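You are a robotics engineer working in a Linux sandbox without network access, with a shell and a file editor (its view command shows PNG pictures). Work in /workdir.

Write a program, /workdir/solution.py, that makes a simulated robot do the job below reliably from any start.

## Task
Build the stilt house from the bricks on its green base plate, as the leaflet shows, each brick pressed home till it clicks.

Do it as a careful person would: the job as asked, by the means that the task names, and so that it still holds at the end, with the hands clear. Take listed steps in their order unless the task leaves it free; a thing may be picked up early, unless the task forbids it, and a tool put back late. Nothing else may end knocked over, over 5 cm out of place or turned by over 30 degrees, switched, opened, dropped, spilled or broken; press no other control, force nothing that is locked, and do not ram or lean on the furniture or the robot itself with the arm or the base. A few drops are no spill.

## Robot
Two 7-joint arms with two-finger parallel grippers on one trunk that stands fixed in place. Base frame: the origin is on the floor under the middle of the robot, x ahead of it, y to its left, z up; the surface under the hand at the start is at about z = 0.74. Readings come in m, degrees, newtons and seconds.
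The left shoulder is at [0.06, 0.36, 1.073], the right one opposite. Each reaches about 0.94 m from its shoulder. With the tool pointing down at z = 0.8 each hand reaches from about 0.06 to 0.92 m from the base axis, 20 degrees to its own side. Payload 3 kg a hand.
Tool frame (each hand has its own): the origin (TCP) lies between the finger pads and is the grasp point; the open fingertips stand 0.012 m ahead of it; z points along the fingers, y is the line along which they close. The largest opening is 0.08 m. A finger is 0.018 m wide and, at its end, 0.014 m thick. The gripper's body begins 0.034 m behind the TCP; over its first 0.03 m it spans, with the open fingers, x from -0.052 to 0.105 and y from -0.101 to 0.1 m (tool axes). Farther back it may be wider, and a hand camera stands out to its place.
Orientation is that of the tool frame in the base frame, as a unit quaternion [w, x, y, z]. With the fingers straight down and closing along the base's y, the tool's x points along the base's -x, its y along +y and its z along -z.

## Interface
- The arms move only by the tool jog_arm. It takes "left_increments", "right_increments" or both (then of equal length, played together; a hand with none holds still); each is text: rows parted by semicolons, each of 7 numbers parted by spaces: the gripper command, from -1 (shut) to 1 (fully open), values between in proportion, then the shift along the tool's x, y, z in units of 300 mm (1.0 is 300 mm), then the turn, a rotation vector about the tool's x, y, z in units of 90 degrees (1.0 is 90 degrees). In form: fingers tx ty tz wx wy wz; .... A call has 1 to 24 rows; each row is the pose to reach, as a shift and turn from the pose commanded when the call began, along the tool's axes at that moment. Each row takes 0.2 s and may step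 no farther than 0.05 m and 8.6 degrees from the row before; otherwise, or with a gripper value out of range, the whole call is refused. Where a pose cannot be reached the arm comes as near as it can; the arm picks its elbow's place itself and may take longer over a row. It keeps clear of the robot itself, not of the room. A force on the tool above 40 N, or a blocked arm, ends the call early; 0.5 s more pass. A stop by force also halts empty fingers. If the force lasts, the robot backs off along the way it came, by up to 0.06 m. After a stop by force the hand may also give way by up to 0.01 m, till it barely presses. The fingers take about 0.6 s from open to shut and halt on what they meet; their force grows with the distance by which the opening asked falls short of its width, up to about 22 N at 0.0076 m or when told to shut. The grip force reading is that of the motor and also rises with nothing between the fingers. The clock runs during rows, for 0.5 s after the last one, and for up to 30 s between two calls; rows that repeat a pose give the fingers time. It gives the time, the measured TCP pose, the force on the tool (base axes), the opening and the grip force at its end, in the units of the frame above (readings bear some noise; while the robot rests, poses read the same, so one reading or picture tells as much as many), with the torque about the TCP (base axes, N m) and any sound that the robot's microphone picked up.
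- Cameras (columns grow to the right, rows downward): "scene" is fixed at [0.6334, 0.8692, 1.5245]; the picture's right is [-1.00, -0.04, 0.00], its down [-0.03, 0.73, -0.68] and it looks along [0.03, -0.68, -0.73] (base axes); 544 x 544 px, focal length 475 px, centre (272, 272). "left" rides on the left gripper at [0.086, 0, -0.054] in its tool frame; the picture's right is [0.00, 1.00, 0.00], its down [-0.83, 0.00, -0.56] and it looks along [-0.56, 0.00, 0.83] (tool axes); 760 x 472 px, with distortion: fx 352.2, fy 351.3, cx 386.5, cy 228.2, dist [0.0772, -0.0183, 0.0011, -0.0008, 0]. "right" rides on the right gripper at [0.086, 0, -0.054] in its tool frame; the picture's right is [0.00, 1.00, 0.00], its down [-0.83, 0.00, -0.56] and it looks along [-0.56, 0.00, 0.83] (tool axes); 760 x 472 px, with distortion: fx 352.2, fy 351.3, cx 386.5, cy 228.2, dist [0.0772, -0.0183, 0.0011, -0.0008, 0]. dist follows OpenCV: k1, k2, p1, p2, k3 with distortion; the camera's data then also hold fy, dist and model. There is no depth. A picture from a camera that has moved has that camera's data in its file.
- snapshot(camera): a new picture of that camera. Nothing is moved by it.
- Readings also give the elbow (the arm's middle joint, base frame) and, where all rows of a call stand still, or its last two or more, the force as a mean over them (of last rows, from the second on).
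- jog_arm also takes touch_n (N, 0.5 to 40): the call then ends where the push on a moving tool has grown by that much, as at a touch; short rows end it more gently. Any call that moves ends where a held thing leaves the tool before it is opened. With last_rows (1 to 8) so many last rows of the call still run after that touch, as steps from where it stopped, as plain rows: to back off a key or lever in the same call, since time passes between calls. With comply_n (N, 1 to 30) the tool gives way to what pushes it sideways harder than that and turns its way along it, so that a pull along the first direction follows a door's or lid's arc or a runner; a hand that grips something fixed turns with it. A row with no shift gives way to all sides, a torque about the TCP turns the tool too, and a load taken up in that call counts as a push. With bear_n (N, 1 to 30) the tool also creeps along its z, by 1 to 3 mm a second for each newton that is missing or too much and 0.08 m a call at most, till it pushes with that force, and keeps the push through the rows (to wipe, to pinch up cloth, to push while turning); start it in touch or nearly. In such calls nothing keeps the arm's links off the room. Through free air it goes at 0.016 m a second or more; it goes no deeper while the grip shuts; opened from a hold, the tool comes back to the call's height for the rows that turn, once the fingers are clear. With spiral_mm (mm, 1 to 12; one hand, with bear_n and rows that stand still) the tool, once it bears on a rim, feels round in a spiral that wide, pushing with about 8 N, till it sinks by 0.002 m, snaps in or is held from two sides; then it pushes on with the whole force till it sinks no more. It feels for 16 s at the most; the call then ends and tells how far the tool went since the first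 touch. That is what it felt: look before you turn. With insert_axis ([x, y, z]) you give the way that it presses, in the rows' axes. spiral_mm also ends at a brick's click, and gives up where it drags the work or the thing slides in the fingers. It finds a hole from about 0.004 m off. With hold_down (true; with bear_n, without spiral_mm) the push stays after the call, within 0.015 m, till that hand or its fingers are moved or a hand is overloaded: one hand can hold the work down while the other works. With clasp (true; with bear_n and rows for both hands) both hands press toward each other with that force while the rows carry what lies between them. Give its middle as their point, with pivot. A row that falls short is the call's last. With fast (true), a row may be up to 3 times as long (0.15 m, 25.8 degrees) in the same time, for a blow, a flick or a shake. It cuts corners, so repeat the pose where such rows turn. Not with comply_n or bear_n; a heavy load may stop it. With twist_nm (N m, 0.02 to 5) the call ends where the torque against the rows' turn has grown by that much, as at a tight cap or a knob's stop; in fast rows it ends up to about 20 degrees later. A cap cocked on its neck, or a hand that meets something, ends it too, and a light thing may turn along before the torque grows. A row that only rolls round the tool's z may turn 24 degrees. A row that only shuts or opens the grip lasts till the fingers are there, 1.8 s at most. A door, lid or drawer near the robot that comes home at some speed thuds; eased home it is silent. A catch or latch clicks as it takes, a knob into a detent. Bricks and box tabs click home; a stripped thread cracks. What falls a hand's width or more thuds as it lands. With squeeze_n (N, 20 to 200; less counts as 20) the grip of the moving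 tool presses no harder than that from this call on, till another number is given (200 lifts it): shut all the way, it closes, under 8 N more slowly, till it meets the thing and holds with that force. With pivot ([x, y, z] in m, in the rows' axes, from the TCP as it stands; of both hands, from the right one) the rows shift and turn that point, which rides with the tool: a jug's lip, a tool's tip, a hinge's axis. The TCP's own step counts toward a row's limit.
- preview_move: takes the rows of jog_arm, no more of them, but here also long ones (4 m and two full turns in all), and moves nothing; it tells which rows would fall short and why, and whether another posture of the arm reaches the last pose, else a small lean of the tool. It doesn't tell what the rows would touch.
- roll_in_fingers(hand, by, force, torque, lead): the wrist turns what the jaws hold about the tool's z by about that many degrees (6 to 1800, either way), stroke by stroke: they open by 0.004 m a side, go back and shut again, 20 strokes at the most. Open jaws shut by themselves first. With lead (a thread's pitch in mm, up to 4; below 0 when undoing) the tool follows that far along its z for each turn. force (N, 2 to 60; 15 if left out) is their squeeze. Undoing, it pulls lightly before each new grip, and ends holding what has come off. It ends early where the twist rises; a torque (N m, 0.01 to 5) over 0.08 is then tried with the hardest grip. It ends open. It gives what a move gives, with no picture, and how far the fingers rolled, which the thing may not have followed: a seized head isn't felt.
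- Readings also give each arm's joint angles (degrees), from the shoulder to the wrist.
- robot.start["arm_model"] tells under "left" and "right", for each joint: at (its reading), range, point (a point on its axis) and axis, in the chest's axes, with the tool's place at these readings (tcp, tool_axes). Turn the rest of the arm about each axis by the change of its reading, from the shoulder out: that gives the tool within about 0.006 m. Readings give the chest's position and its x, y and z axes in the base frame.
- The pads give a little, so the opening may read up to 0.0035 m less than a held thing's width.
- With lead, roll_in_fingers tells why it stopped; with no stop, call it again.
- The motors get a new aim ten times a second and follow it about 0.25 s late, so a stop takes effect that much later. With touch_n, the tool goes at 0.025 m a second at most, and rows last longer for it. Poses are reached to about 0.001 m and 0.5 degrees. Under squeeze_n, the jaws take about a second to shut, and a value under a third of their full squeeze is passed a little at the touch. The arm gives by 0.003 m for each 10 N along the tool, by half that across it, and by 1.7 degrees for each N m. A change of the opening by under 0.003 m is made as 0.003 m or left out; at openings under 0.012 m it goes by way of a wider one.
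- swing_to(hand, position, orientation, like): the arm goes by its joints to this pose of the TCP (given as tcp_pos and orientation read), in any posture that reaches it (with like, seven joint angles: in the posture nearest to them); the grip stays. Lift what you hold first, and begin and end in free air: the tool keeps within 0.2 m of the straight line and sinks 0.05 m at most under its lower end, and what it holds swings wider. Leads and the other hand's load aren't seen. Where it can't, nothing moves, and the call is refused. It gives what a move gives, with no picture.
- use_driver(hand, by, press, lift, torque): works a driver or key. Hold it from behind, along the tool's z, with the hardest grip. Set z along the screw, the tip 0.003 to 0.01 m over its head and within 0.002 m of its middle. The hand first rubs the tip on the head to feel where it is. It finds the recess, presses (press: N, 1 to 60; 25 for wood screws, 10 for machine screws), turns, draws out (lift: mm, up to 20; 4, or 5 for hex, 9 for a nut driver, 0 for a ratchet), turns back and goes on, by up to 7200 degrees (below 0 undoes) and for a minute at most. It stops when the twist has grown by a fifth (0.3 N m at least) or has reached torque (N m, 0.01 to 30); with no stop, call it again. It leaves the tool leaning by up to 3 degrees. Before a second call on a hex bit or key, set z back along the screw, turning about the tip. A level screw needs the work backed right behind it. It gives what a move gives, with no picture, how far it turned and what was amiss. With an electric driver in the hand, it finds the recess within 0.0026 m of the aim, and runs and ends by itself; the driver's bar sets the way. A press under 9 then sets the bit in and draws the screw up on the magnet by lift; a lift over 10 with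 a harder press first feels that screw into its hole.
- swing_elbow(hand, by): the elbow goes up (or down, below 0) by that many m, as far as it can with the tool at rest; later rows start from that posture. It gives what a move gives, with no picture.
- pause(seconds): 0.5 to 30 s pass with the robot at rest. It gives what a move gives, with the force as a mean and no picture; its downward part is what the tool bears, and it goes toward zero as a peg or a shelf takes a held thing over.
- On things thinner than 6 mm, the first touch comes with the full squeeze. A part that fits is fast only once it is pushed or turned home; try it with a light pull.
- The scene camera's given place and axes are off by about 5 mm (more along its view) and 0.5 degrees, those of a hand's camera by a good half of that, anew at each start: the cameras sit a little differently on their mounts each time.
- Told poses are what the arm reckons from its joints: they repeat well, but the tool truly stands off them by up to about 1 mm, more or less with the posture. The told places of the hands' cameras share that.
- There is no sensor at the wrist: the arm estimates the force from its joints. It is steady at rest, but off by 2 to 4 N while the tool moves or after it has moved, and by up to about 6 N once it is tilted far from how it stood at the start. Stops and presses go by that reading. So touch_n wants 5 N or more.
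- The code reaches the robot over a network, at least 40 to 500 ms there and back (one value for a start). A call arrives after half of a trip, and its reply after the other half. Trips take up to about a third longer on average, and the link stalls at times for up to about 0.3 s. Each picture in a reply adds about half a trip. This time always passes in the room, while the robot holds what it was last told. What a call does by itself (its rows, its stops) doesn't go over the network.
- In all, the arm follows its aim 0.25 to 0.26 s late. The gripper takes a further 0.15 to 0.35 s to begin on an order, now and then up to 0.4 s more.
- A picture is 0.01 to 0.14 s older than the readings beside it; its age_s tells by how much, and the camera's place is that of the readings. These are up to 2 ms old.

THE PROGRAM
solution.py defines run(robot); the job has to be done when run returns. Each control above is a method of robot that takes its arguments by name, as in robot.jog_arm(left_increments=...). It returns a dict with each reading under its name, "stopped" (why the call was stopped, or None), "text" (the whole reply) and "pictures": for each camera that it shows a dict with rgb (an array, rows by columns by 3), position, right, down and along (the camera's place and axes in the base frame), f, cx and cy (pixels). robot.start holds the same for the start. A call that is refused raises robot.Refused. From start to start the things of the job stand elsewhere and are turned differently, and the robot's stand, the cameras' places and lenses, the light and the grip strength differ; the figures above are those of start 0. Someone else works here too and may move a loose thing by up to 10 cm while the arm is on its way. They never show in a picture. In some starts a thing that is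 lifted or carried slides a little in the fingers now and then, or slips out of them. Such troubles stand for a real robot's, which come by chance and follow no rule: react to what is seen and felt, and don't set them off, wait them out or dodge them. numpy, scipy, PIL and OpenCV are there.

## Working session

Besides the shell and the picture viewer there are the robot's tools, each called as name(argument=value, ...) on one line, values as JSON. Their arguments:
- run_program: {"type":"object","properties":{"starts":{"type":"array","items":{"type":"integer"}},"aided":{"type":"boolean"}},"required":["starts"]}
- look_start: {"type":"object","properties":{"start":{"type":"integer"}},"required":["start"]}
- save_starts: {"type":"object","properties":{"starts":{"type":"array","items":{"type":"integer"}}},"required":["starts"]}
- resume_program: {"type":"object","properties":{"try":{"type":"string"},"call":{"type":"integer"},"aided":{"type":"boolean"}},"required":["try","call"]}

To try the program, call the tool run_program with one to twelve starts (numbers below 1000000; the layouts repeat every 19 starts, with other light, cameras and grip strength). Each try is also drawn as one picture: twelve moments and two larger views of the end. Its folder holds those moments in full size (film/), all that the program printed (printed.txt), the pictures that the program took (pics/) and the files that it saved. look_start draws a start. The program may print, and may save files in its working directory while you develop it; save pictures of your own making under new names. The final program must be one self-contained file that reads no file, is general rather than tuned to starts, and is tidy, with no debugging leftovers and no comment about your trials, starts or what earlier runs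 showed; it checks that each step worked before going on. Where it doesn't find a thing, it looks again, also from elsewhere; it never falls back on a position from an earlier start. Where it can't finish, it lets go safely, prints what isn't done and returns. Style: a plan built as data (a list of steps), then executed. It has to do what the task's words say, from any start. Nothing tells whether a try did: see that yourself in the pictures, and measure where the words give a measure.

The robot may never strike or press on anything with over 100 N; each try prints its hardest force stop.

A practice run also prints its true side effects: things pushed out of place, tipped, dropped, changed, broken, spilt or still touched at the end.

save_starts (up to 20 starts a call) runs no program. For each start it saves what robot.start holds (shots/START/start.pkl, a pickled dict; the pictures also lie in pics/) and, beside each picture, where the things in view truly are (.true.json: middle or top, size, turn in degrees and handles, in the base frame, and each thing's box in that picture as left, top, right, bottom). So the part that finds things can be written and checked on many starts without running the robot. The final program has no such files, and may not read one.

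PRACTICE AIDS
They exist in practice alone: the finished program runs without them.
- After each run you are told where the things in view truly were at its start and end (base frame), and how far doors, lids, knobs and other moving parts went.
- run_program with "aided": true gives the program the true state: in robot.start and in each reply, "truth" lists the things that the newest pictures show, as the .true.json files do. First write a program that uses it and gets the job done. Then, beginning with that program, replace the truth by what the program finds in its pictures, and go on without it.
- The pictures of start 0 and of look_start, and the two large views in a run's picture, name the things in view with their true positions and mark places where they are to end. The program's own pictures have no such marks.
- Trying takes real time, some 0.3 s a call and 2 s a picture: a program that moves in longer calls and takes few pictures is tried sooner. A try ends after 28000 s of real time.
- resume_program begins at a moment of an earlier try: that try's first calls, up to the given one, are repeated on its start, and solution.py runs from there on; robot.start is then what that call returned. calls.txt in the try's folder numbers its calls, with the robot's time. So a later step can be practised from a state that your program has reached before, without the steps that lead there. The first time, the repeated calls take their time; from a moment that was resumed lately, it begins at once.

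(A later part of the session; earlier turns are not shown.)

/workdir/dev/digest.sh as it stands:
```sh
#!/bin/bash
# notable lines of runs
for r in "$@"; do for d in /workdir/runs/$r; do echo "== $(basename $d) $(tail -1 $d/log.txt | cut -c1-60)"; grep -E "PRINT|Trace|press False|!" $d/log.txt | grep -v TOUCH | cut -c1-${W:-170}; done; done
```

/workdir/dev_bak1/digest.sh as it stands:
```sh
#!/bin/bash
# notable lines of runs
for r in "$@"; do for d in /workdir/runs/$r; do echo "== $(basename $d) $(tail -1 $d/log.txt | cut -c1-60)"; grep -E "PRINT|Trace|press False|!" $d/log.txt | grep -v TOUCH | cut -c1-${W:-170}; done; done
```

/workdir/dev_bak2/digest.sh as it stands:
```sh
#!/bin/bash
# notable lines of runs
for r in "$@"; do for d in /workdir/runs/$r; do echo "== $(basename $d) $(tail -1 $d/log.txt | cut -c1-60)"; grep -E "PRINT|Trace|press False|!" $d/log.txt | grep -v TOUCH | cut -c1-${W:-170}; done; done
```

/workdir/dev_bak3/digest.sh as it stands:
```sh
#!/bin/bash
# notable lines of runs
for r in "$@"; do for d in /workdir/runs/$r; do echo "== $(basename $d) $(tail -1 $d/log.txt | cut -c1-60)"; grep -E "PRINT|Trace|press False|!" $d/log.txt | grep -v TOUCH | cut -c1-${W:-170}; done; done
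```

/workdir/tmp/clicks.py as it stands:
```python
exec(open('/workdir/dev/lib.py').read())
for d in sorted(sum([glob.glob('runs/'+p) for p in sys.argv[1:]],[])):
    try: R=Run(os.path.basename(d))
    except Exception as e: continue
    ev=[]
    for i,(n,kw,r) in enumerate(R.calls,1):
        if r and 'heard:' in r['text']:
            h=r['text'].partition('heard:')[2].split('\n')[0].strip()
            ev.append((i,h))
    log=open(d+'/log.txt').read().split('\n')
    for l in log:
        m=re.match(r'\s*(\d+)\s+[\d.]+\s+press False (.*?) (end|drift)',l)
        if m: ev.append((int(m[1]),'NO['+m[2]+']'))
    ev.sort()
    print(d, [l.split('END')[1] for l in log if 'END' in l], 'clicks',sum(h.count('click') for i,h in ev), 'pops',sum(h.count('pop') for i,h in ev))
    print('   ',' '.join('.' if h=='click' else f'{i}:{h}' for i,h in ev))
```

run_program(starts=[69,60,63,67,68,71,72,73,74,75,78,88])

```text
start 69: the program ran to its end; ended at 934 s after 552 calls; force stops 1, the hardest at 40 N; side effects: none; picture: runs/021_start69/film.png
truly, at the start (base frame, m): green base plate middle [0.77, -0.014, 0.765], turned -98.0 degrees; brown round brick middle [0.654, -0.344, 0.771], turned 78.0 degrees; brown round brick middle [0.84, 0.337, 0.771], turned -102.0 degrees; brown round brick middle [0.772, 0.342, 0.771], turned -100.0 degrees; brown round brick middle [0.722, -0.308, 0.771], turned -98.0 degrees; orange two-by-six brick middle [0.875, 0.166, 0.771], turned 82.0 degrees; orange two-by-six brick middle [0.67, -0.244, 0.771], turned -101.0 degrees; yellow two-by-six brick middle [0.894, 0.29, 0.771], turned -98.0 degrees; yellow two-by-six brick middle [0.594, -0.299, 0.771], turned 82.0 degrees; red two-by-two sloped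 brick middle [0.739, -0.244, 0.771], turned 77.0 degrees; red two-by-two sloped brick middle [0.685, -0.152, 0.771], turned -100.0 degrees; white two-by-six brick middle [0.818, 0.236, 0.771], turned -98.0 degrees; white two-by-six brick middle [0.688, 0.246, 0.771], turned -100.0 degrees; red two-by-three sloped brick middle [0.757, 0.275, 0.771], turned -98.0 degrees; red two-by-three sloped brick middle [0.745, 0.19, 0.771], turned 83.0 degrees; red two-by-three sloped brick middle [0.702, 0.347, 0.771], turned -96.0 degrees
truly, at the end (base frame, m): green base plate middle [0.711, 0.008, 0.765], turned -94.0 degrees; brown round brick middle [0.682, 0.042, 0.778], turned 86.0 degrees; brown round brick middle [0.677, -0.022, 0.778], turned -94.0 degrees; brown round brick middle [0.745, 0.038, 0.778], turned -94.0 degrees; brown round brick middle [0.741, -0.026, 0.778], turned -94.0 degrees; orange two-by-six brick middle [0.679, 0.01, 0.797], turned 86.0 degrees; orange two-by-six brick middle [0.743, 0.006, 0.797], turned -94.0 degrees; yellow two-by-six brick middle [0.709, -0.024, 0.816], turned 176.0 degrees; yellow two-by-six brick middle [0.713, 0.04, 0.816], turned 176.0 degrees; red two-by-two sloped brick middle [0.713, 0.04, 0.835], turned 86.0 degrees; red two-by-two sloped brick middle [0.709, -0.024, 0.835], turned -94.0 degrees; white two-by-six brick middle [0.743, 0.006, 0.835], turned -94.0 degrees; white two-by-six brick middle [0.679, 0.01, 0.835], turned -94.0 degrees; red two-by-three sloped brick middle [0.681, 0.034, 0.854], turned 86.0 degrees; red two-by-three sloped brick middle [0.745, 0.03, 0.854], turned 86.0 degrees; red two-by-three sloped brick middle [0.678, -0.014, 0.854], turned -94.0 degrees
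 552  933.9 END cpu 94 built 17 2 ['The stilt house is built.']

start 60: the program ran to its end; ended at 1155 s after 601 calls; force stops 0; side effects: none; picture: runs/021_start60/film.png
truly, at the start (base frame, m): green base plate middle [0.769, 0.104, 0.762], turned -91.0 degrees; brown round brick middle [0.695, -0.238, 0.769], turned 86.0 degrees; brown round brick middle [0.795, 0.461, 0.769], turned -94.0 degrees; brown round brick middle [0.726, 0.458, 0.769], turned -93.0 degrees; brown round brick middle [0.759, -0.193, 0.769], turned -91.0 degrees; orange two-by-six brick middle [0.851, 0.296, 0.769], turned 89.0 degrees; orange two-by-six brick middle [0.699, -0.137, 0.769], turned -94.0 degrees; yellow two-by-six brick middle [0.854, 0.421, 0.769], turned -91.0 degrees; yellow two-by-six brick middle [0.63, -0.201, 0.769], turned 89.0 degrees; red two-by-two sloped brick middle [0.767, -0.128, 0.769], turned 84.0 degrees; red two-by-two sloped brick middle [0.702, -0.043, 0.769], turned -93.0 degrees; white two-by-six brick middle [0.785, 0.359, 0.769], turned -91.0 degrees; white two-by-six brick middle [0.655, 0.351, 0.769], turned -93.0 degrees; red two-by-three sloped brick middle [0.72, 0.389, 0.769], turned -91.0 degrees; red two-by-three sloped brick middle [0.719, 0.303, 0.769], turned 90.0 degrees; red two-by-three sloped brick middle [0.657, 0.453, 0.769], turned -89.0 degrees
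truly, at the end (base frame, m): green base plate middle [0.759, 0.109, 0.762], turned -90.0 degrees; brown round brick middle [0.727, 0.077, 0.775], turned 90.0 degrees; brown round brick middle [0.791, 0.141, 0.775], turned -90.0 degrees; brown round brick middle [0.727, 0.141, 0.775], turned -90.0 degrees; orange two-by-six brick middle [0.727, 0.109, 0.794], turned 90.0 degrees; orange two-by-six brick middle [0.791, 0.109, 0.794], turned -90.0 degrees; yellow two-by-six brick middle [0.759, 0.077, 0.813], turned 180.0 degrees; yellow two-by-six brick middle [0.759, 0.141, 0.813], turned 180.0 degrees; red two-by-two sloped brick middle [0.759, 0.077, 0.833], turned -90.0 degrees; red two-by-two sloped brick middle [0.759, 0.141, 0.833], turned 90.0 degrees; white two-by-six brick middle [0.791, 0.109, 0.833], turned -90.0 degrees; white two-by-six brick middle [0.727, 0.109, 0.833], turned -90.0 degrees; red two-by-three sloped brick middle [0.791, 0.085, 0.852], turned -90.0 degrees; red two-by-three sloped brick middle [0.791, 0.133, 0.852], turned 90.0 degrees; red two-by-three sloped brick middle [0.727, 0.133, 0.852], turned 90.0 degrees; red two-by-three sloped brick middle [0.727, 0.085, 0.852], turned -90.0 degrees
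 601 1154.7 END cpu 133 built 17 1 ['The stilt house is built.']

start 63: the program ran to its end; ended at 1004 s after 579 calls; force stops 0; side effects: none; picture: runs/021_start63/film.png
truly, at the start (base frame, m): green base plate middle [0.752, -0.048, 0.755], turned -103.0 degrees; brown round brick middle [0.611, -0.368, 0.762], turned 74.0 degrees; brown round brick middle [0.85, 0.296, 0.762], turned -106.0 degrees; brown round brick middle [0.782, 0.307, 0.762], turned -104.0 degrees; brown round brick middle [0.683, -0.337, 0.762], turned -102.0 degrees; orange two-by-six brick middle [0.872, 0.123, 0.762], turned 78.0 degrees; orange two-by-six brick middle [0.636, -0.27, 0.762], turned -105.0 degrees; yellow two-by-six brick middle [0.9, 0.245, 0.762], turned -103.0 degrees; yellow two-by-six brick middle [0.556, -0.319, 0.762], turned 77.0 degrees; red two-by-two sloped brick middle [0.704, -0.275, 0.762], turned 72.0 degrees; red two-by-two sloped brick middle [0.657, -0.179, 0.762], turned -104.0 degrees; white two-by-six brick middle [0.82, 0.198, 0.762], turned -102.0 degrees; white two-by-six brick middle [0.691, 0.217, 0.762], turned -105.0 degrees; red two-by-three sloped brick middle [0.762, 0.241, 0.762], turned -102.0 degrees; red two-by-three sloped brick middle [0.743, 0.157, 0.762], turned 79.0 degrees; red two-by-three sloped brick middle [0.713, 0.317, 0.762], turned -101.0 degrees
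truly, at the end (base frame, m): green base plate middle [0.694, -0.026, 0.755], turned -114.0 degrees; brown round brick middle [0.678, 0.016, 0.768], turned 67.0 degrees; brown round brick middle [0.652, -0.043, 0.768], turned -114.0 degrees; brown round brick middle [0.711, -0.068, 0.768], turned -113.0 degrees; orange two-by-six brick middle [0.665, -0.013, 0.787], turned 66.0 degrees; orange two-by-six brick middle [0.724, -0.039, 0.787], turned -113.0 degrees; yellow two-by-six brick middle [0.681, -0.055, 0.806], turned 156.0 degrees; yellow two-by-six brick middle [0.707, 0.003, 0.806], turned 156.0 degrees; red two-by-two sloped brick middle [0.707, 0.003, 0.826], turned 67.0 degrees; red two-by-two sloped brick middle [0.681, -0.055, 0.826], turned -113.0 degrees; white two-by-six brick middle [0.724, -0.039, 0.826], turned -114.0 degrees; white two-by-six brick middle [0.665, -0.013, 0.826], turned -114.0 degrees; red two-by-three sloped brick middle [0.674, 0.009, 0.845], turned 66.0 degrees; red two-by-three sloped brick middle [0.733, -0.017, 0.845], turned 67.0 degrees; red two-by-three sloped brick middle [0.655, -0.035, 0.845], turned -113.0 degrees; red two-by-three sloped brick middle [0.714, -0.061, 0.845], turned -114.0 degrees
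 579 1004.1 END cpu 136 built 17 1 ['The stilt house is built.']

start 67: the program ran to its end; ended at 1073 s after 608 calls; force stops 1, the hardest at 61 N; side effects: none; picture: runs/021_start67/film.png
truly, at the start (base frame, m): green base plate middle [0.772, -0.038, 0.753], turned -99.0 degrees; brown round brick middle [0.65, -0.365, 0.759], turned 77.0 degrees; brown round brick middle [0.849, 0.312, 0.759], turned -103.0 degrees; brown round brick middle [0.78, 0.319, 0.759], turned -101.0 degrees; brown round brick middle [0.719, -0.331, 0.759], turned -99.0 degrees; orange two-by-six brick middle [0.881, 0.14, 0.759], turned 81.0 degrees; orange two-by-six brick middle [0.668, -0.266, 0.759], turned -102.0 degrees; yellow two-by-six brick middle [0.901, 0.264, 0.759], turned -99.0 degrees; yellow two-by-six brick middle [0.591, -0.32, 0.759], turned 81.0 degrees; red two-by-two sloped brick middle [0.737, -0.267, 0.759], turned 76.0 degrees; red two-by-two sloped brick middle [0.684, -0.174, 0.759], turned -101.0 degrees; white two-by-six brick middle [0.825, 0.212, 0.759], turned -99.0 degrees; white two-by-six brick middle [0.694, 0.223, 0.759], turned -101.0 degrees; red two-by-three sloped brick middle [0.764, 0.251, 0.759], turned -99.0 degrees; red two-by-three sloped brick middle [0.751, 0.166, 0.759], turned 82.0 degrees; red two-by-three sloped brick middle [0.711, 0.324, 0.759], turned -97.0 degrees
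truly, at the end (base frame, m): green base plate middle [0.729, -0.035, 0.753], turned -86.0 degrees; brown round brick middle [0.763, -0.064, 0.766], turned 94.0 degrees; brown round brick middle [0.699, -0.069, 0.766], turned -86.0 degrees; brown round brick middle [0.695, -0.005, 0.766], turned -86.0 degrees; brown round brick middle [0.758, 0.0, 0.766], turned -86.0 degrees; orange two-by-six brick middle [0.697, -0.037, 0.785], turned 94.0 degrees; orange two-by-six brick middle [0.761, -0.032, 0.785], turned -86.0 degrees; yellow two-by-six brick middle [0.731, -0.067, 0.804], turned -176.0 degrees; yellow two-by-six brick middle [0.726, -0.003, 0.804], turned -176.0 degrees; red two-by-two sloped brick middle [0.726, -0.003, 0.823], turned 94.0 degrees; red two-by-two sloped brick middle [0.731, -0.066, 0.824], turned -86.0 degrees; white two-by-six brick middle [0.697, -0.037, 0.824], turned -86.0 degrees; white two-by-six brick middle [0.761, -0.032, 0.823], turned -86.0 degrees; red two-by-three sloped brick middle [0.695, -0.013, 0.843], turned 94.0 degrees; red two-by-three sloped brick middle [0.759, -0.008, 0.843], turned 94.0 degrees; red two-by-three sloped brick middle [0.699, -0.061, 0.843], turned -86.0 degrees
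 608 1073.3 END cpu 105 built 17 1 ['The stilt house is built.']

start 68: the program ran to its end; ended at 991 s after 563 calls; force stops 1, the hardest at 40 N; side effects: none; picture: runs/021_start68/film.png
truly, at the start (base frame, m): green base plate middle [0.758, 0.091, 0.755], turned -90.0 degrees; brown round brick middle [0.689, -0.251, 0.762], turned 86.0 degrees; brown round brick middle [0.779, 0.449, 0.762], turned -94.0 degrees; brown round brick middle [0.71, 0.445, 0.762], turned -92.0 degrees; brown round brick middle [0.752, -0.206, 0.762], turned -90.0 degrees; orange two-by-six brick middle [0.838, 0.284, 0.762], turned 90.0 degrees; orange two-by-six brick middle [0.692, -0.15, 0.762], turned -93.0 degrees; yellow two-by-six brick middle [0.838, 0.41, 0.762], turned -90.0 degrees; yellow two-by-six brick middle [0.624, -0.215, 0.762], turned 90.0 degrees; red two-by-two sloped brick middle [0.76, -0.14, 0.762], turned 85.0 degrees; red two-by-two sloped brick middle [0.693, -0.057, 0.762], turned -92.0 degrees; white two-by-six brick middle [0.771, 0.346, 0.762], turned -90.0 degrees; white two-by-six brick middle [0.64, 0.337, 0.762], turned -92.0 degrees; red two-by-three sloped brick middle [0.705, 0.376, 0.762], turned -90.0 degrees; red two-by-three sloped brick middle [0.705, 0.29, 0.762], turned 91.0 degrees; red two-by-three sloped brick middle [0.641, 0.439, 0.762], turned -88.0 degrees
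truly, at the end (base frame, m): green base plate middle [0.707, 0.143, 0.755], turned -93.0 degrees; brown round brick middle [0.673, 0.113, 0.768], turned 87.0 degrees; brown round brick middle [0.737, 0.109, 0.768], turned -93.0 degrees; brown round brick middle [0.741, 0.173, 0.768], turned -93.0 degrees; brown round brick middle [0.677, 0.176, 0.768], turned -93.0 degrees; orange two-by-six brick middle [0.739, 0.141, 0.787], turned 87.0 degrees; orange two-by-six brick middle [0.675, 0.144, 0.787], turned -93.0 degrees; yellow two-by-six brick middle [0.709, 0.175, 0.807], turned 177.0 degrees; yellow two-by-six brick middle [0.705, 0.111, 0.807], turned -3.0 degrees; red two-by-two sloped brick middle [0.705, 0.111, 0.826], turned -93.0 degrees; red two-by-two sloped brick middle [0.709, 0.175, 0.826], turned 87.0 degrees; white two-by-six brick middle [0.739, 0.141, 0.826], turned -93.0 degrees; white two-by-six brick middle [0.675, 0.144, 0.826], turned -93.0 degrees; red two-by-three sloped brick middle [0.738, 0.117, 0.845], turned -93.0 degrees; red two-by-three sloped brick middle [0.741, 0.165, 0.845], turned 87.0 degrees; red two-by-three sloped brick middle [0.677, 0.168, 0.845], turned 87.0 degrees
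 563  991.3 END cpu 95 built 17 1 ['The stilt house is built.']

start 71: the program ran to its end; ended at 1077 s after 588 calls; force stops 0; side effects: none; picture: runs/021_start71/film.png
truly, at the start (base frame, m): green base plate middle [0.732, 0.18, 0.76], turned -85.0 degrees; brown round brick middle [0.697, -0.167, 0.766], turned 92.0 degrees; brown round brick middle [0.717, 0.538, 0.766], turned -88.0 degrees; brown round brick middle [0.649, 0.527, 0.766], turned -86.0 degrees; brown round brick middle [0.755, -0.116, 0.766], turned -84.0 degrees; orange two-by-six brick middle [0.792, 0.38, 0.766], turned 96.0 degrees; orange two-by-six brick middle [0.69, -0.067, 0.766], turned -87.0 degrees; yellow two-by-six brick middle [0.78, 0.505, 0.766], turned -85.0 degrees; yellow two-by-six brick middle [0.629, -0.138, 0.766], turned 95.0 degrees; red two-by-two sloped brick middle [0.757, -0.05, 0.766], turned 90.0 degrees; red two-by-two sloped brick middle [0.682, 0.027, 0.766], turned -86.0 degrees; white two-by-six brick middle [0.719, 0.435, 0.766], turned -84.0 degrees; white two-by-six brick middle [0.59, 0.413, 0.766], turned -87.0 degrees; red two-by-three sloped brick middle [0.651, 0.458, 0.766], turned -84.0 degrees; red two-by-three sloped brick middle [0.659, 0.373, 0.766], turned 97.0 degrees; red two-by-three sloped brick middle [0.581, 0.515, 0.766], turned -83.0 degrees
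truly, at the end (base frame, m): green base plate middle [0.728, 0.17, 0.76], turned -84.0 degrees; brown round brick middle [0.7, 0.135, 0.772], turned 96.0 degrees; brown round brick middle [0.757, 0.205, 0.772], turned -84.0 degrees; brown round brick middle [0.693, 0.199, 0.772], turned -84.0 degrees; orange two-by-six brick middle [0.76, 0.174, 0.792], turned 96.0 degrees; orange two-by-six brick middle [0.697, 0.167, 0.792], turned -84.0 degrees; yellow two-by-six brick middle [0.725, 0.202, 0.811], turned -174.0 degrees; yellow two-by-six brick middle [0.732, 0.139, 0.811], turned -174.0 degrees; red two-by-two sloped brick middle [0.732, 0.139, 0.83], turned -84.0 degrees; red two-by-two sloped brick middle [0.725, 0.202, 0.83], turned 96.0 degrees; white two-by-six brick middle [0.76, 0.174, 0.83], turned -84.0 degrees; white two-by-six brick middle [0.697, 0.167, 0.83], turned -84.0 degrees; red two-by-three sloped brick middle [0.763, 0.15, 0.849], turned -84.0 degrees; red two-by-three sloped brick middle [0.758, 0.198, 0.849], turned 96.0 degrees; red two-by-three sloped brick middle [0.694, 0.191, 0.849], turned 96.0 degrees; red two-by-three sloped brick middle [0.699, 0.143, 0.849], turned -84.0 degrees
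 588 1076.8 END cpu 102 built 17 2 ['The stilt house is built.']

start 72: the program ran to its end; ended at 861 s after 578 calls; force stops 0; side effects: none; picture: runs/021_start72/film.png
truly, at the start (base frame, m): green base plate middle [0.757, 0.137, 0.758], turned -89.0 degrees; brown round brick middle [0.698, -0.207, 0.764], turned 88.0 degrees; brown round brick middle [0.767, 0.495, 0.764], turned -92.0 degrees; brown round brick middle [0.698, 0.489, 0.764], turned -90.0 degrees; brown round brick middle [0.759, -0.16, 0.764], turned -88.0 degrees; orange two-by-six brick middle [0.831, 0.332, 0.764], turned 92.0 degrees; orange two-by-six brick middle [0.698, -0.106, 0.764], turned -91.0 degrees; yellow two-by-six brick middle [0.828, 0.458, 0.764], turned -89.0 degrees; yellow two-by-six brick middle [0.632, -0.173, 0.764], turned 91.0 degrees; red two-by-two sloped brick middle [0.765, -0.094, 0.764], turned 86.0 degrees; red two-by-two sloped brick middle [0.696, -0.013, 0.764], turned -90.0 degrees; white two-by-six brick middle [0.762, 0.392, 0.764], turned -88.0 degrees; white two-by-six brick middle [0.632, 0.379, 0.764], turned -91.0 degrees; red two-by-three sloped brick middle [0.696, 0.42, 0.764], turned -88.0 degrees; red two-by-three sloped brick middle [0.698, 0.334, 0.764], turned 93.0 degrees; red two-by-three sloped brick middle [0.63, 0.481, 0.764], turned -87.0 degrees
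truly, at the end (base frame, m): green base plate middle [0.761, 0.133, 0.758], turned -88.0 degrees; brown round brick middle [0.73, 0.1, 0.771], turned 92.0 degrees; brown round brick middle [0.728, 0.164, 0.771], turned -88.0 degrees; orange two-by-six brick middle [0.729, 0.132, 0.79], turned -88.0 degrees; yellow two-by-six brick middle [0.76, 0.165, 0.809], turned -178.0 degrees; yellow two-by-six brick middle [0.762, 0.101, 0.809], turned -178.0 degrees; red two-by-two sloped brick middle [0.762, 0.101, 0.828], turned -88.0 degrees; red two-by-two sloped brick middle [0.76, 0.165, 0.828], turned 92.0 degrees; white two-by-six brick middle [0.793, 0.134, 0.828], turned -88.0 degrees; white two-by-six brick middle [0.729, 0.132, 0.828], turned -88.0 degrees; red two-by-three sloped brick middle [0.794, 0.11, 0.847], turned -88.0 degrees; red two-by-three sloped brick middle [0.792, 0.158, 0.847], turned 92.0 degrees; red two-by-three sloped brick middle [0.728, 0.156, 0.848], turned 92.0 degrees; red two-by-three sloped brick middle [0.73, 0.108, 0.847], turned -88.0 degrees; brown two-by-six brick middle [0.761, 0.133, 0.867], turned -178.0 degrees; yellow t-shirt middle [0.922, 0.705, 0.773], its own corners (two of the hem, then the upper outer ends) [[0.927, 0.626, 0.743], [0.918, 0.698, 0.743], [1.021, 0.754, 0.743], [0.845, 0.651, 0.743]], the middle of its top edge [0.945, 0.789, 0.746], 21% lying open
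 578  860.5 END cpu 84 built 17 1 ['The stilt house is built.']

start 73: the program ran to its end; ended at 1104 s after 658 calls; force stops 3, the hardest at 40 N; side effects: none; picture: runs/021_start73/film.png
truly, at the start (base frame, m): green base plate middle [0.744, -0.049, 0.752], turned -103.0 degrees; brown round brick middle [0.6, -0.368, 0.759], turned 73.0 degrees; brown round brick middle [0.845, 0.294, 0.759], turned -107.0 degrees; brown round brick middle [0.777, 0.306, 0.759], turned -105.0 degrees; brown round brick middle [0.672, -0.338, 0.759], turned -103.0 degrees; orange two-by-six brick middle [0.865, 0.121, 0.759], turned 77.0 degrees; orange two-by-six brick middle [0.626, -0.27, 0.759], turned -106.0 degrees; yellow two-by-six brick middle [0.894, 0.243, 0.759], turned -103.0 degrees; yellow two-by-six brick middle [0.545, -0.318, 0.759], turned 77.0 degrees; red two-by-two sloped brick middle [0.694, -0.275, 0.759], turned 72.0 degrees; red two-by-two sloped brick middle [0.648, -0.179, 0.759], turned -105.0 degrees; white two-by-six brick middle [0.814, 0.196, 0.759], turned -103.0 degrees; white two-by-six brick middle [0.685, 0.217, 0.759], turned -105.0 degrees; red two-by-three sloped brick middle [0.757, 0.24, 0.759], turned -103.0 degrees; red two-by-three sloped brick middle [0.737, 0.156, 0.759], turned 78.0 degrees; red two-by-three sloped brick middle [0.708, 0.316, 0.759], turned -101.0 degrees
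truly, at the end (base frame, m): green base plate middle [0.695, -0.018, 0.752], turned -110.0 degrees; brown round brick middle [0.676, 0.023, 0.765], turned 71.0 degrees; brown round brick middle [0.654, -0.038, 0.765], turned -20.0 degrees; brown round brick middle [0.736, 0.001, 0.765], turned -110.0 degrees; brown round brick middle [0.714, -0.059, 0.765], turned -110.0 degrees; orange two-by-six brick middle [0.665, -0.007, 0.784], turned 70.0 degrees; orange two-by-six brick middle [0.725, -0.029, 0.784], turned -110.0 degrees; yellow two-by-six brick middle [0.684, -0.048, 0.804], turned 160.0 degrees; yellow two-by-six brick middle [0.706, 0.012, 0.804], turned 160.0 degrees; red two-by-two sloped brick middle [0.706, 0.012, 0.823], turned 70.0 degrees; red two-by-two sloped brick middle [0.684, -0.048, 0.823], turned -110.0 degrees; white two-by-six brick middle [0.665, -0.008, 0.823], turned -110.0 degrees; white two-by-six brick middle [0.725, -0.029, 0.823], turned -110.0 degrees; red two-by-three sloped brick middle [0.673, 0.015, 0.842], turned 71.0 degrees; red two-by-three sloped brick middle [0.733, -0.006, 0.842], turned 70.0 degrees; red two-by-three sloped brick middle [0.657, -0.03, 0.842], turned -109.0 degrees
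 658 1104.1 END cpu 119 built 17 1 ['The stilt house is built.']

start 74: the program ran to its end; ended at 837 s after 544 calls; force stops 0; side effects: none; picture: runs/021_start74/film.png
truly, at the start (base frame, m): green base plate middle [0.737, 0.277, 0.757], turned -77.0 degrees; brown round brick middle [0.748, -0.072, 0.764], turned 100.0 degrees; brown round brick middle [0.676, 0.63, 0.764], turned -80.0 degrees; brown round brick middle [0.61, 0.61, 0.764], turned -79.0 degrees; brown round brick middle [0.799, -0.014, 0.764], turned -77.0 degrees; orange two-by-six brick middle [0.771, 0.483, 0.764], turned 103.0 degrees; orange two-by-six brick middle [0.728, 0.027, 0.764], turned -80.0 degrees; yellow two-by-six brick middle [0.743, 0.606, 0.764], turned -77.0 degrees; yellow two-by-six brick middle [0.677, -0.052, 0.764], turned 103.0 degrees; red two-by-two sloped brick middle [0.792, 0.052, 0.764], turned 98.0 degrees; red two-by-two sloped brick middle [0.708, 0.118, 0.764], turned -79.0 degrees; white two-by-six brick middle [0.692, 0.528, 0.764], turned -77.0 degrees; white two-by-six brick middle [0.567, 0.49, 0.764], turned -79.0 degrees; red two-by-three sloped brick middle [0.621, 0.542, 0.764], turned -77.0 degrees; red two-by-three sloped brick middle [0.64, 0.458, 0.764], turned 104.0 degrees; red two-by-three sloped brick middle [0.544, 0.589, 0.764], turned -75.0 degrees
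truly, at the end (base frame, m): green base plate middle [0.732, 0.277, 0.757], turned -76.0 degrees; brown round brick middle [0.693, 0.3, 0.77], turned 104.0 degrees; brown round brick middle [0.771, 0.254, 0.77], turned -76.0 degrees; brown round brick middle [0.709, 0.238, 0.77], turned -76.0 degrees; orange two-by-six brick middle [0.763, 0.285, 0.789], turned 104.0 degrees; orange two-by-six brick middle [0.701, 0.269, 0.789], turned -76.0 degrees; yellow two-by-six brick middle [0.725, 0.308, 0.809], turned -166.0 degrees; yellow two-by-six brick middle [0.74, 0.246, 0.809], turned -166.0 degrees; red two-by-two sloped brick middle [0.74, 0.246, 0.828], turned -76.0 degrees; red two-by-two sloped brick middle [0.725, 0.308, 0.828], turned 104.0 degrees; white two-by-six brick middle [0.763, 0.285, 0.828], turned -76.0 degrees; white two-by-six brick middle [0.701, 0.269, 0.828], turned -76.0 degrees; red two-by-three sloped brick middle [0.769, 0.261, 0.847], turned -76.0 degrees; red two-by-three sloped brick middle [0.758, 0.308, 0.847], turned 104.0 degrees; red two-by-three sloped brick middle [0.695, 0.293, 0.847], turned 104.0 degrees; red two-by-three sloped brick middle [0.707, 0.246, 0.847], turned -76.0 degrees
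 544  836.7 END cpu 99 built 17 1 ['The stilt house is built.']

start 75: the program ran to its end; ended at 847 s after 555 calls; force stops 0; side effects: none; picture: runs/021_start75/film.png
truly, at the start (base frame, m): green base plate middle [0.763, 0.189, 0.752], turned -82.0 degrees; brown round brick middle [0.743, -0.16, 0.758], turned 94.0 degrees; brown round brick middle [0.734, 0.546, 0.758], turned -86.0 degrees; brown round brick middle [0.666, 0.532, 0.758], turned -84.0 degrees; brown round brick middle [0.799, -0.106, 0.758], turned -82.0 degrees; orange two-by-six brick middle [0.815, 0.391, 0.758], turned 98.0 degrees; orange two-by-six brick middle [0.731, -0.06, 0.758], turned -85.0 degrees; yellow two-by-six brick middle [0.798, 0.516, 0.758], turned -82.0 degrees; yellow two-by-six brick middle [0.673, -0.133, 0.758], turned 98.0 degrees; red two-by-two sloped brick middle [0.797, -0.04, 0.758], turned 93.0 degrees; red two-by-two sloped brick middle [0.719, 0.033, 0.758], turned -84.0 degrees; white two-by-six brick middle [0.74, 0.443, 0.758], turned -82.0 degrees; white two-by-six brick middle [0.612, 0.416, 0.758], turned -84.0 degrees; red two-by-three sloped brick middle [0.671, 0.463, 0.758], turned -82.0 degrees; red two-by-three sloped brick middle [0.683, 0.378, 0.758], turned 99.0 degrees; red two-by-three sloped brick middle [0.599, 0.517, 0.758], turned -80.0 degrees
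truly, at the end (base frame, m): green base plate middle [0.766, 0.189, 0.752], turned -82.0 degrees; brown round brick middle [0.73, 0.217, 0.764], turned 98.0 degrees; brown round brick middle [0.793, 0.225, 0.764], turned -82.0 degrees; brown round brick middle [0.739, 0.153, 0.764], turned -82.0 degrees; orange two-by-six brick middle [0.798, 0.194, 0.784], turned 98.0 degrees; orange two-by-six brick middle [0.734, 0.185, 0.784], turned -82.0 degrees; yellow two-by-six brick middle [0.761, 0.221, 0.803], turned -172.0 degrees; yellow two-by-six brick middle [0.77, 0.158, 0.803], turned -172.0 degrees; red two-by-two sloped brick middle [0.77, 0.158, 0.822], turned -82.0 degrees; red two-by-two sloped brick middle [0.761, 0.221, 0.822], turned 98.0 degrees; white two-by-six brick middle [0.798, 0.194, 0.822], turned -82.0 degrees; white two-by-six brick middle [0.734, 0.185, 0.822], turned -82.0 degrees; red two-by-three sloped brick middle [0.801, 0.17, 0.841], turned -82.0 degrees; red two-by-three sloped brick middle [0.794, 0.218, 0.841], turned 98.0 degrees; red two-by-three sloped brick middle [0.731, 0.209, 0.841], turned 98.0 degrees; red two-by-three sloped brick middle [0.738, 0.161, 0.841], turned -82.0 degrees
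 555  846.7 END cpu 95 built 17 2 ['The stilt house is built.']

start 78: the program ran to its end; ended at 1179 s after 674 calls; force stops 0; side effects: none; picture: runs/021_start78/film.png
truly, at the start (base frame, m): green base plate middle [0.778, -0.035, 0.748], turned -102.0 degrees; brown round brick middle [0.642, -0.357, 0.754], turned 75.0 degrees; brown round brick middle [0.869, 0.311, 0.754], turned -105.0 degrees; brown round brick middle [0.801, 0.321, 0.754], turned -103.0 degrees; brown round brick middle [0.713, -0.325, 0.754], turned -101.0 degrees; orange two-by-six brick middle [0.894, 0.138, 0.754], turned 79.0 degrees; orange two-by-six brick middle [0.665, -0.259, 0.754], turned -104.0 degrees; yellow two-by-six brick middle [0.92, 0.261, 0.754], turned -102.0 degrees; yellow two-by-six brick middle [0.586, -0.309, 0.754], turned 78.0 degrees; red two-by-two sloped brick middle [0.734, -0.262, 0.754], turned 73.0 degrees; red two-by-two sloped brick middle [0.685, -0.167, 0.754], turned -103.0 degrees; white two-by-six brick middle [0.841, 0.212, 0.754], turned -101.0 degrees; white two-by-six brick middle [0.711, 0.229, 0.754], turned -104.0 degrees; red two-by-three sloped brick middle [0.782, 0.254, 0.754], turned -101.0 degrees; red two-by-three sloped brick middle [0.765, 0.17, 0.754], turned 80.0 degrees; red two-by-three sloped brick middle [0.732, 0.329, 0.754], turned -100.0 degrees
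truly, at the end (base frame, m): green base plate middle [0.678, 0.033, 0.748], turned -101.0 degrees; brown round brick middle [0.653, 0.07, 0.761], turned 79.0 degrees; brown round brick middle [0.641, 0.007, 0.761], turned -101.0 degrees; brown round brick middle [0.703, -0.005, 0.761], turned -101.0 degrees; orange two-by-six brick middle [0.647, 0.039, 0.78], turned 79.0 degrees; orange two-by-six brick middle [0.71, 0.027, 0.78], turned -101.0 degrees; yellow two-by-six brick middle [0.672, 0.001, 0.799], turned 169.0 degrees; yellow two-by-six brick middle [0.684, 0.064, 0.799], turned 169.0 degrees; red two-by-two sloped brick middle [0.684, 0.064, 0.818], turned 79.0 degrees; red two-by-two sloped brick middle [0.672, 0.001, 0.818], turned -101.0 degrees; white two-by-six brick middle [0.709, 0.027, 0.818], turned -101.0 degrees; white two-by-six brick middle [0.647, 0.039, 0.818], turned -101.0 degrees; red two-by-three sloped brick middle [0.642, 0.015, 0.837], turned -101.0 degrees; red two-by-three sloped brick middle [0.651, 0.062, 0.837], turned 79.0 degrees; red two-by-three sloped brick middle [0.714, 0.05, 0.837], turned 79.0 degrees; red two-by-three sloped brick middle [0.705, 0.003, 0.837], turned -101.0 degrees
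 674 1178.8 END cpu 173 built 17 1 ['The stilt house is built.']

start 88: the program ran to its end; ended at 896 s after 571 calls; force stops 0; side effects: none; picture: runs/021_start88/film.png
truly, at the start (base frame, m): green base plate middle [0.77, -0.014, 0.762], turned -98.0 degrees; brown round brick middle [0.654, -0.344, 0.769], turned 78.0 degrees; brown round brick middle [0.84, 0.337, 0.769], turned -102.0 degrees; brown round brick middle [0.772, 0.342, 0.769], turned -100.0 degrees; brown round brick middle [0.722, -0.308, 0.769], turned -98.0 degrees; orange two-by-six brick middle [0.875, 0.166, 0.769], turned 82.0 degrees; orange two-by-six brick middle [0.67, -0.244, 0.769], turned -101.0 degrees; yellow two-by-six brick middle [0.894, 0.29, 0.769], turned -98.0 degrees; yellow two-by-six brick middle [0.594, -0.299, 0.769], turned 82.0 degrees; red two-by-two sloped brick middle [0.739, -0.244, 0.769], turned 77.0 degrees; red two-by-two sloped brick middle [0.685, -0.152, 0.769], turned -100.0 degrees; white two-by-six brick middle [0.818, 0.236, 0.769], turned -98.0 degrees; white two-by-six brick middle [0.688, 0.246, 0.769], turned -100.0 degrees; red two-by-three sloped brick middle [0.757, 0.275, 0.769], turned -98.0 degrees; red two-by-three sloped brick middle [0.745, 0.19, 0.769], turned 83.0 degrees; red two-by-three sloped brick middle [0.702, 0.347, 0.769], turned -96.0 degrees
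truly, at the end (base frame, m): green base plate middle [0.715, 0.007, 0.762], turned -86.0 degrees; brown round brick middle [0.681, 0.036, 0.775], turned 94.0 degrees; brown round brick middle [0.685, -0.028, 0.775], turned -176.0 degrees; brown round brick middle [0.745, 0.041, 0.775], turned -86.0 degrees; brown round brick middle [0.749, -0.023, 0.775], turned -86.0 degrees; orange two-by-six brick middle [0.683, 0.004, 0.794], turned 94.0 degrees; orange two-by-six brick middle [0.747, 0.009, 0.794], turned -86.0 degrees; yellow two-by-six brick middle [0.717, -0.025, 0.813], turned -176.0 degrees; yellow two-by-six brick middle [0.713, 0.039, 0.813], turned -176.0 degrees; red two-by-two sloped brick middle [0.713, 0.039, 0.833], turned 94.0 degrees; red two-by-two sloped brick middle [0.717, -0.025, 0.833], turned -86.0 degrees; white two-by-six brick middle [0.747, 0.009, 0.833], turned -86.0 degrees; white two-by-six brick middle [0.683, 0.004, 0.833], turned -86.0 degrees; red two-by-three sloped brick middle [0.681, 0.028, 0.852], turned 94.0 degrees; red two-by-three sloped brick middle [0.745, 0.033, 0.852], turned 94.0 degrees; red two-by-three sloped brick middle [0.685, -0.02, 0.852], turned -86.0 degrees
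 571  895.9 END cpu 89 built 17 2 ['The stilt house is built.']
```

```bash
cd /workdir; python3 tmp/clicks.py '021*' | cut -c1-400 | grep -v "^    \(\. \)*\.$"; dev/digest.sh '021*' | cut -c1-200 | grep -v "is built"; grep -h -B3 -A2 "passed its limit" runs/021_start67/log.txt | cut -c1-260
```

```text
runs/021_start60 [' cpu 133 built 17'] clicks 17 pops 0
runs/021_start63 [' cpu 136 built 17'] clicks 17 pops 0
runs/021_start67 [' cpu 105 built 17'] clicks 17 pops 0
runs/021_start68 [' cpu 95 built 17'] clicks 17 pops 0
runs/021_start69 [' cpu 94 built 17'] clicks 17 pops 0
runs/021_start71 [' cpu 102 built 17'] clicks 17 pops 0
runs/021_start72 [' cpu 84 built 17'] clicks 17 pops 0
runs/021_start73 [' cpu 119 built 17'] clicks 17 pops 0
runs/021_start74 [' cpu 99 built 17'] clicks 17 pops 0
runs/021_start75 [' cpu 95 built 17'] clicks 17 pops 0
runs/021_start78 [' cpu 173 built 17'] clicks 17 pops 0
runs/021_start88 [' cpu 89 built 17'] clicks 17 pops 0
== 021_start60  601 1154.7 END cpu 133 built 17
== 021_start63  579 1004.1 END cpu 136 built 17
== 021_start67  608 1073.3 END cpu 105 built 17
 284  542.4    ! stopped in row 3 (left hand): the force on the tool passed its limit at 61 N (the readings are from after the stop) [] [0.8765, 0.2711, 0.7851] [0.5, -1.
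== 021_start68  563  991.3 END cpu 95 built 17
 185  359.3    ! stopped in row 3 (left hand): the force on the tool passed its limit at 40 N (the readings are from after the stop) ['heard: click'] [0.7394, 0.1407, 0.7
== 021_start69  552  933.9 END cpu 94 built 17
 131  261.4 PRINT Looking again: the brown round brick is not where it was.
 547  924.1    ! stopped in row 1 (left hand): the force on the tool passed its limit at 40 N (the readings are from after the stop) ['heard: click'] [0.7114, 0.0076, 0.8
== 021_start71  588 1076.8 END cpu 102 built 17
 198  391.7 PRINT Looking again: the house is not where it was.
== 021_start72  578  860.5 END cpu 84 built 17
== 021_start73  658 1104.1 END cpu 119 built 17
 211  387.9    ! stopped in row 6 (left hand): the force on the tool passed its limit at 40 N (the readings are from after the stop) [] [0.8559, 0.1209, 0.7827] [1.2, 0.5
 305  563.8    ! stopped in row 5 (left hand): the force on the tool passed its limit at 40 N (the readings are from after the stop) [] [0.8856, 0.2424, 0.7852] [1.2, 2.5
 327  612.1    ! stopped in row 6 (left hand): the force on the tool passed its limit at 40 N (the readings are from after the stop) [] [0.8584, 0.2393, 0.7825] [0.1, 1.9
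== 021_start74  544  836.7 END cpu 99 built 17
== 021_start75  555  846.7 END cpu 95 built 17
  37   80.4 PRINT Looking again: the brown round brick is not where it was.
== 021_start78  674 1178.8 END cpu 173 built 17
== 021_start88  571  895.9 END cpu 89 built 17
 120  218.8 PRINT Looking again: the brown round brick is not where it was.
 277  526.4 MOVE drag left yeb12 (0.9023,0.2647,0.7468 y80.8 l0.2) -> (0.8226,0.2861,0.7468 y80.8 l0.2) tilt 25 wrist [41, 40] slack [22, 102]
 280  530.9   update 1.7s seen 4 loose 10 missing [] new [] gone []
 282  538.8    ! stopped in row 8 (left hand): TOUCH [] [0.906, 0.2635, 0.7849] [1.5, -1.2, 1.4] 0.0
 284  542.4    ! stopped in row 3 (left hand): the force on the tool passed its limit at 61 N (the readings are from after the stop) [] [0.8765, 0.2711, 0.7851] [0.5, -1.2, 2.0] 0.0101
 288  548.2   update 1.7s seen 4 loose 10 missing [] new [] gone []
 288  548.2   dragF [(1.4, 0.7849), (0.6, 0.7839), (2.0, 0.7851)]
```

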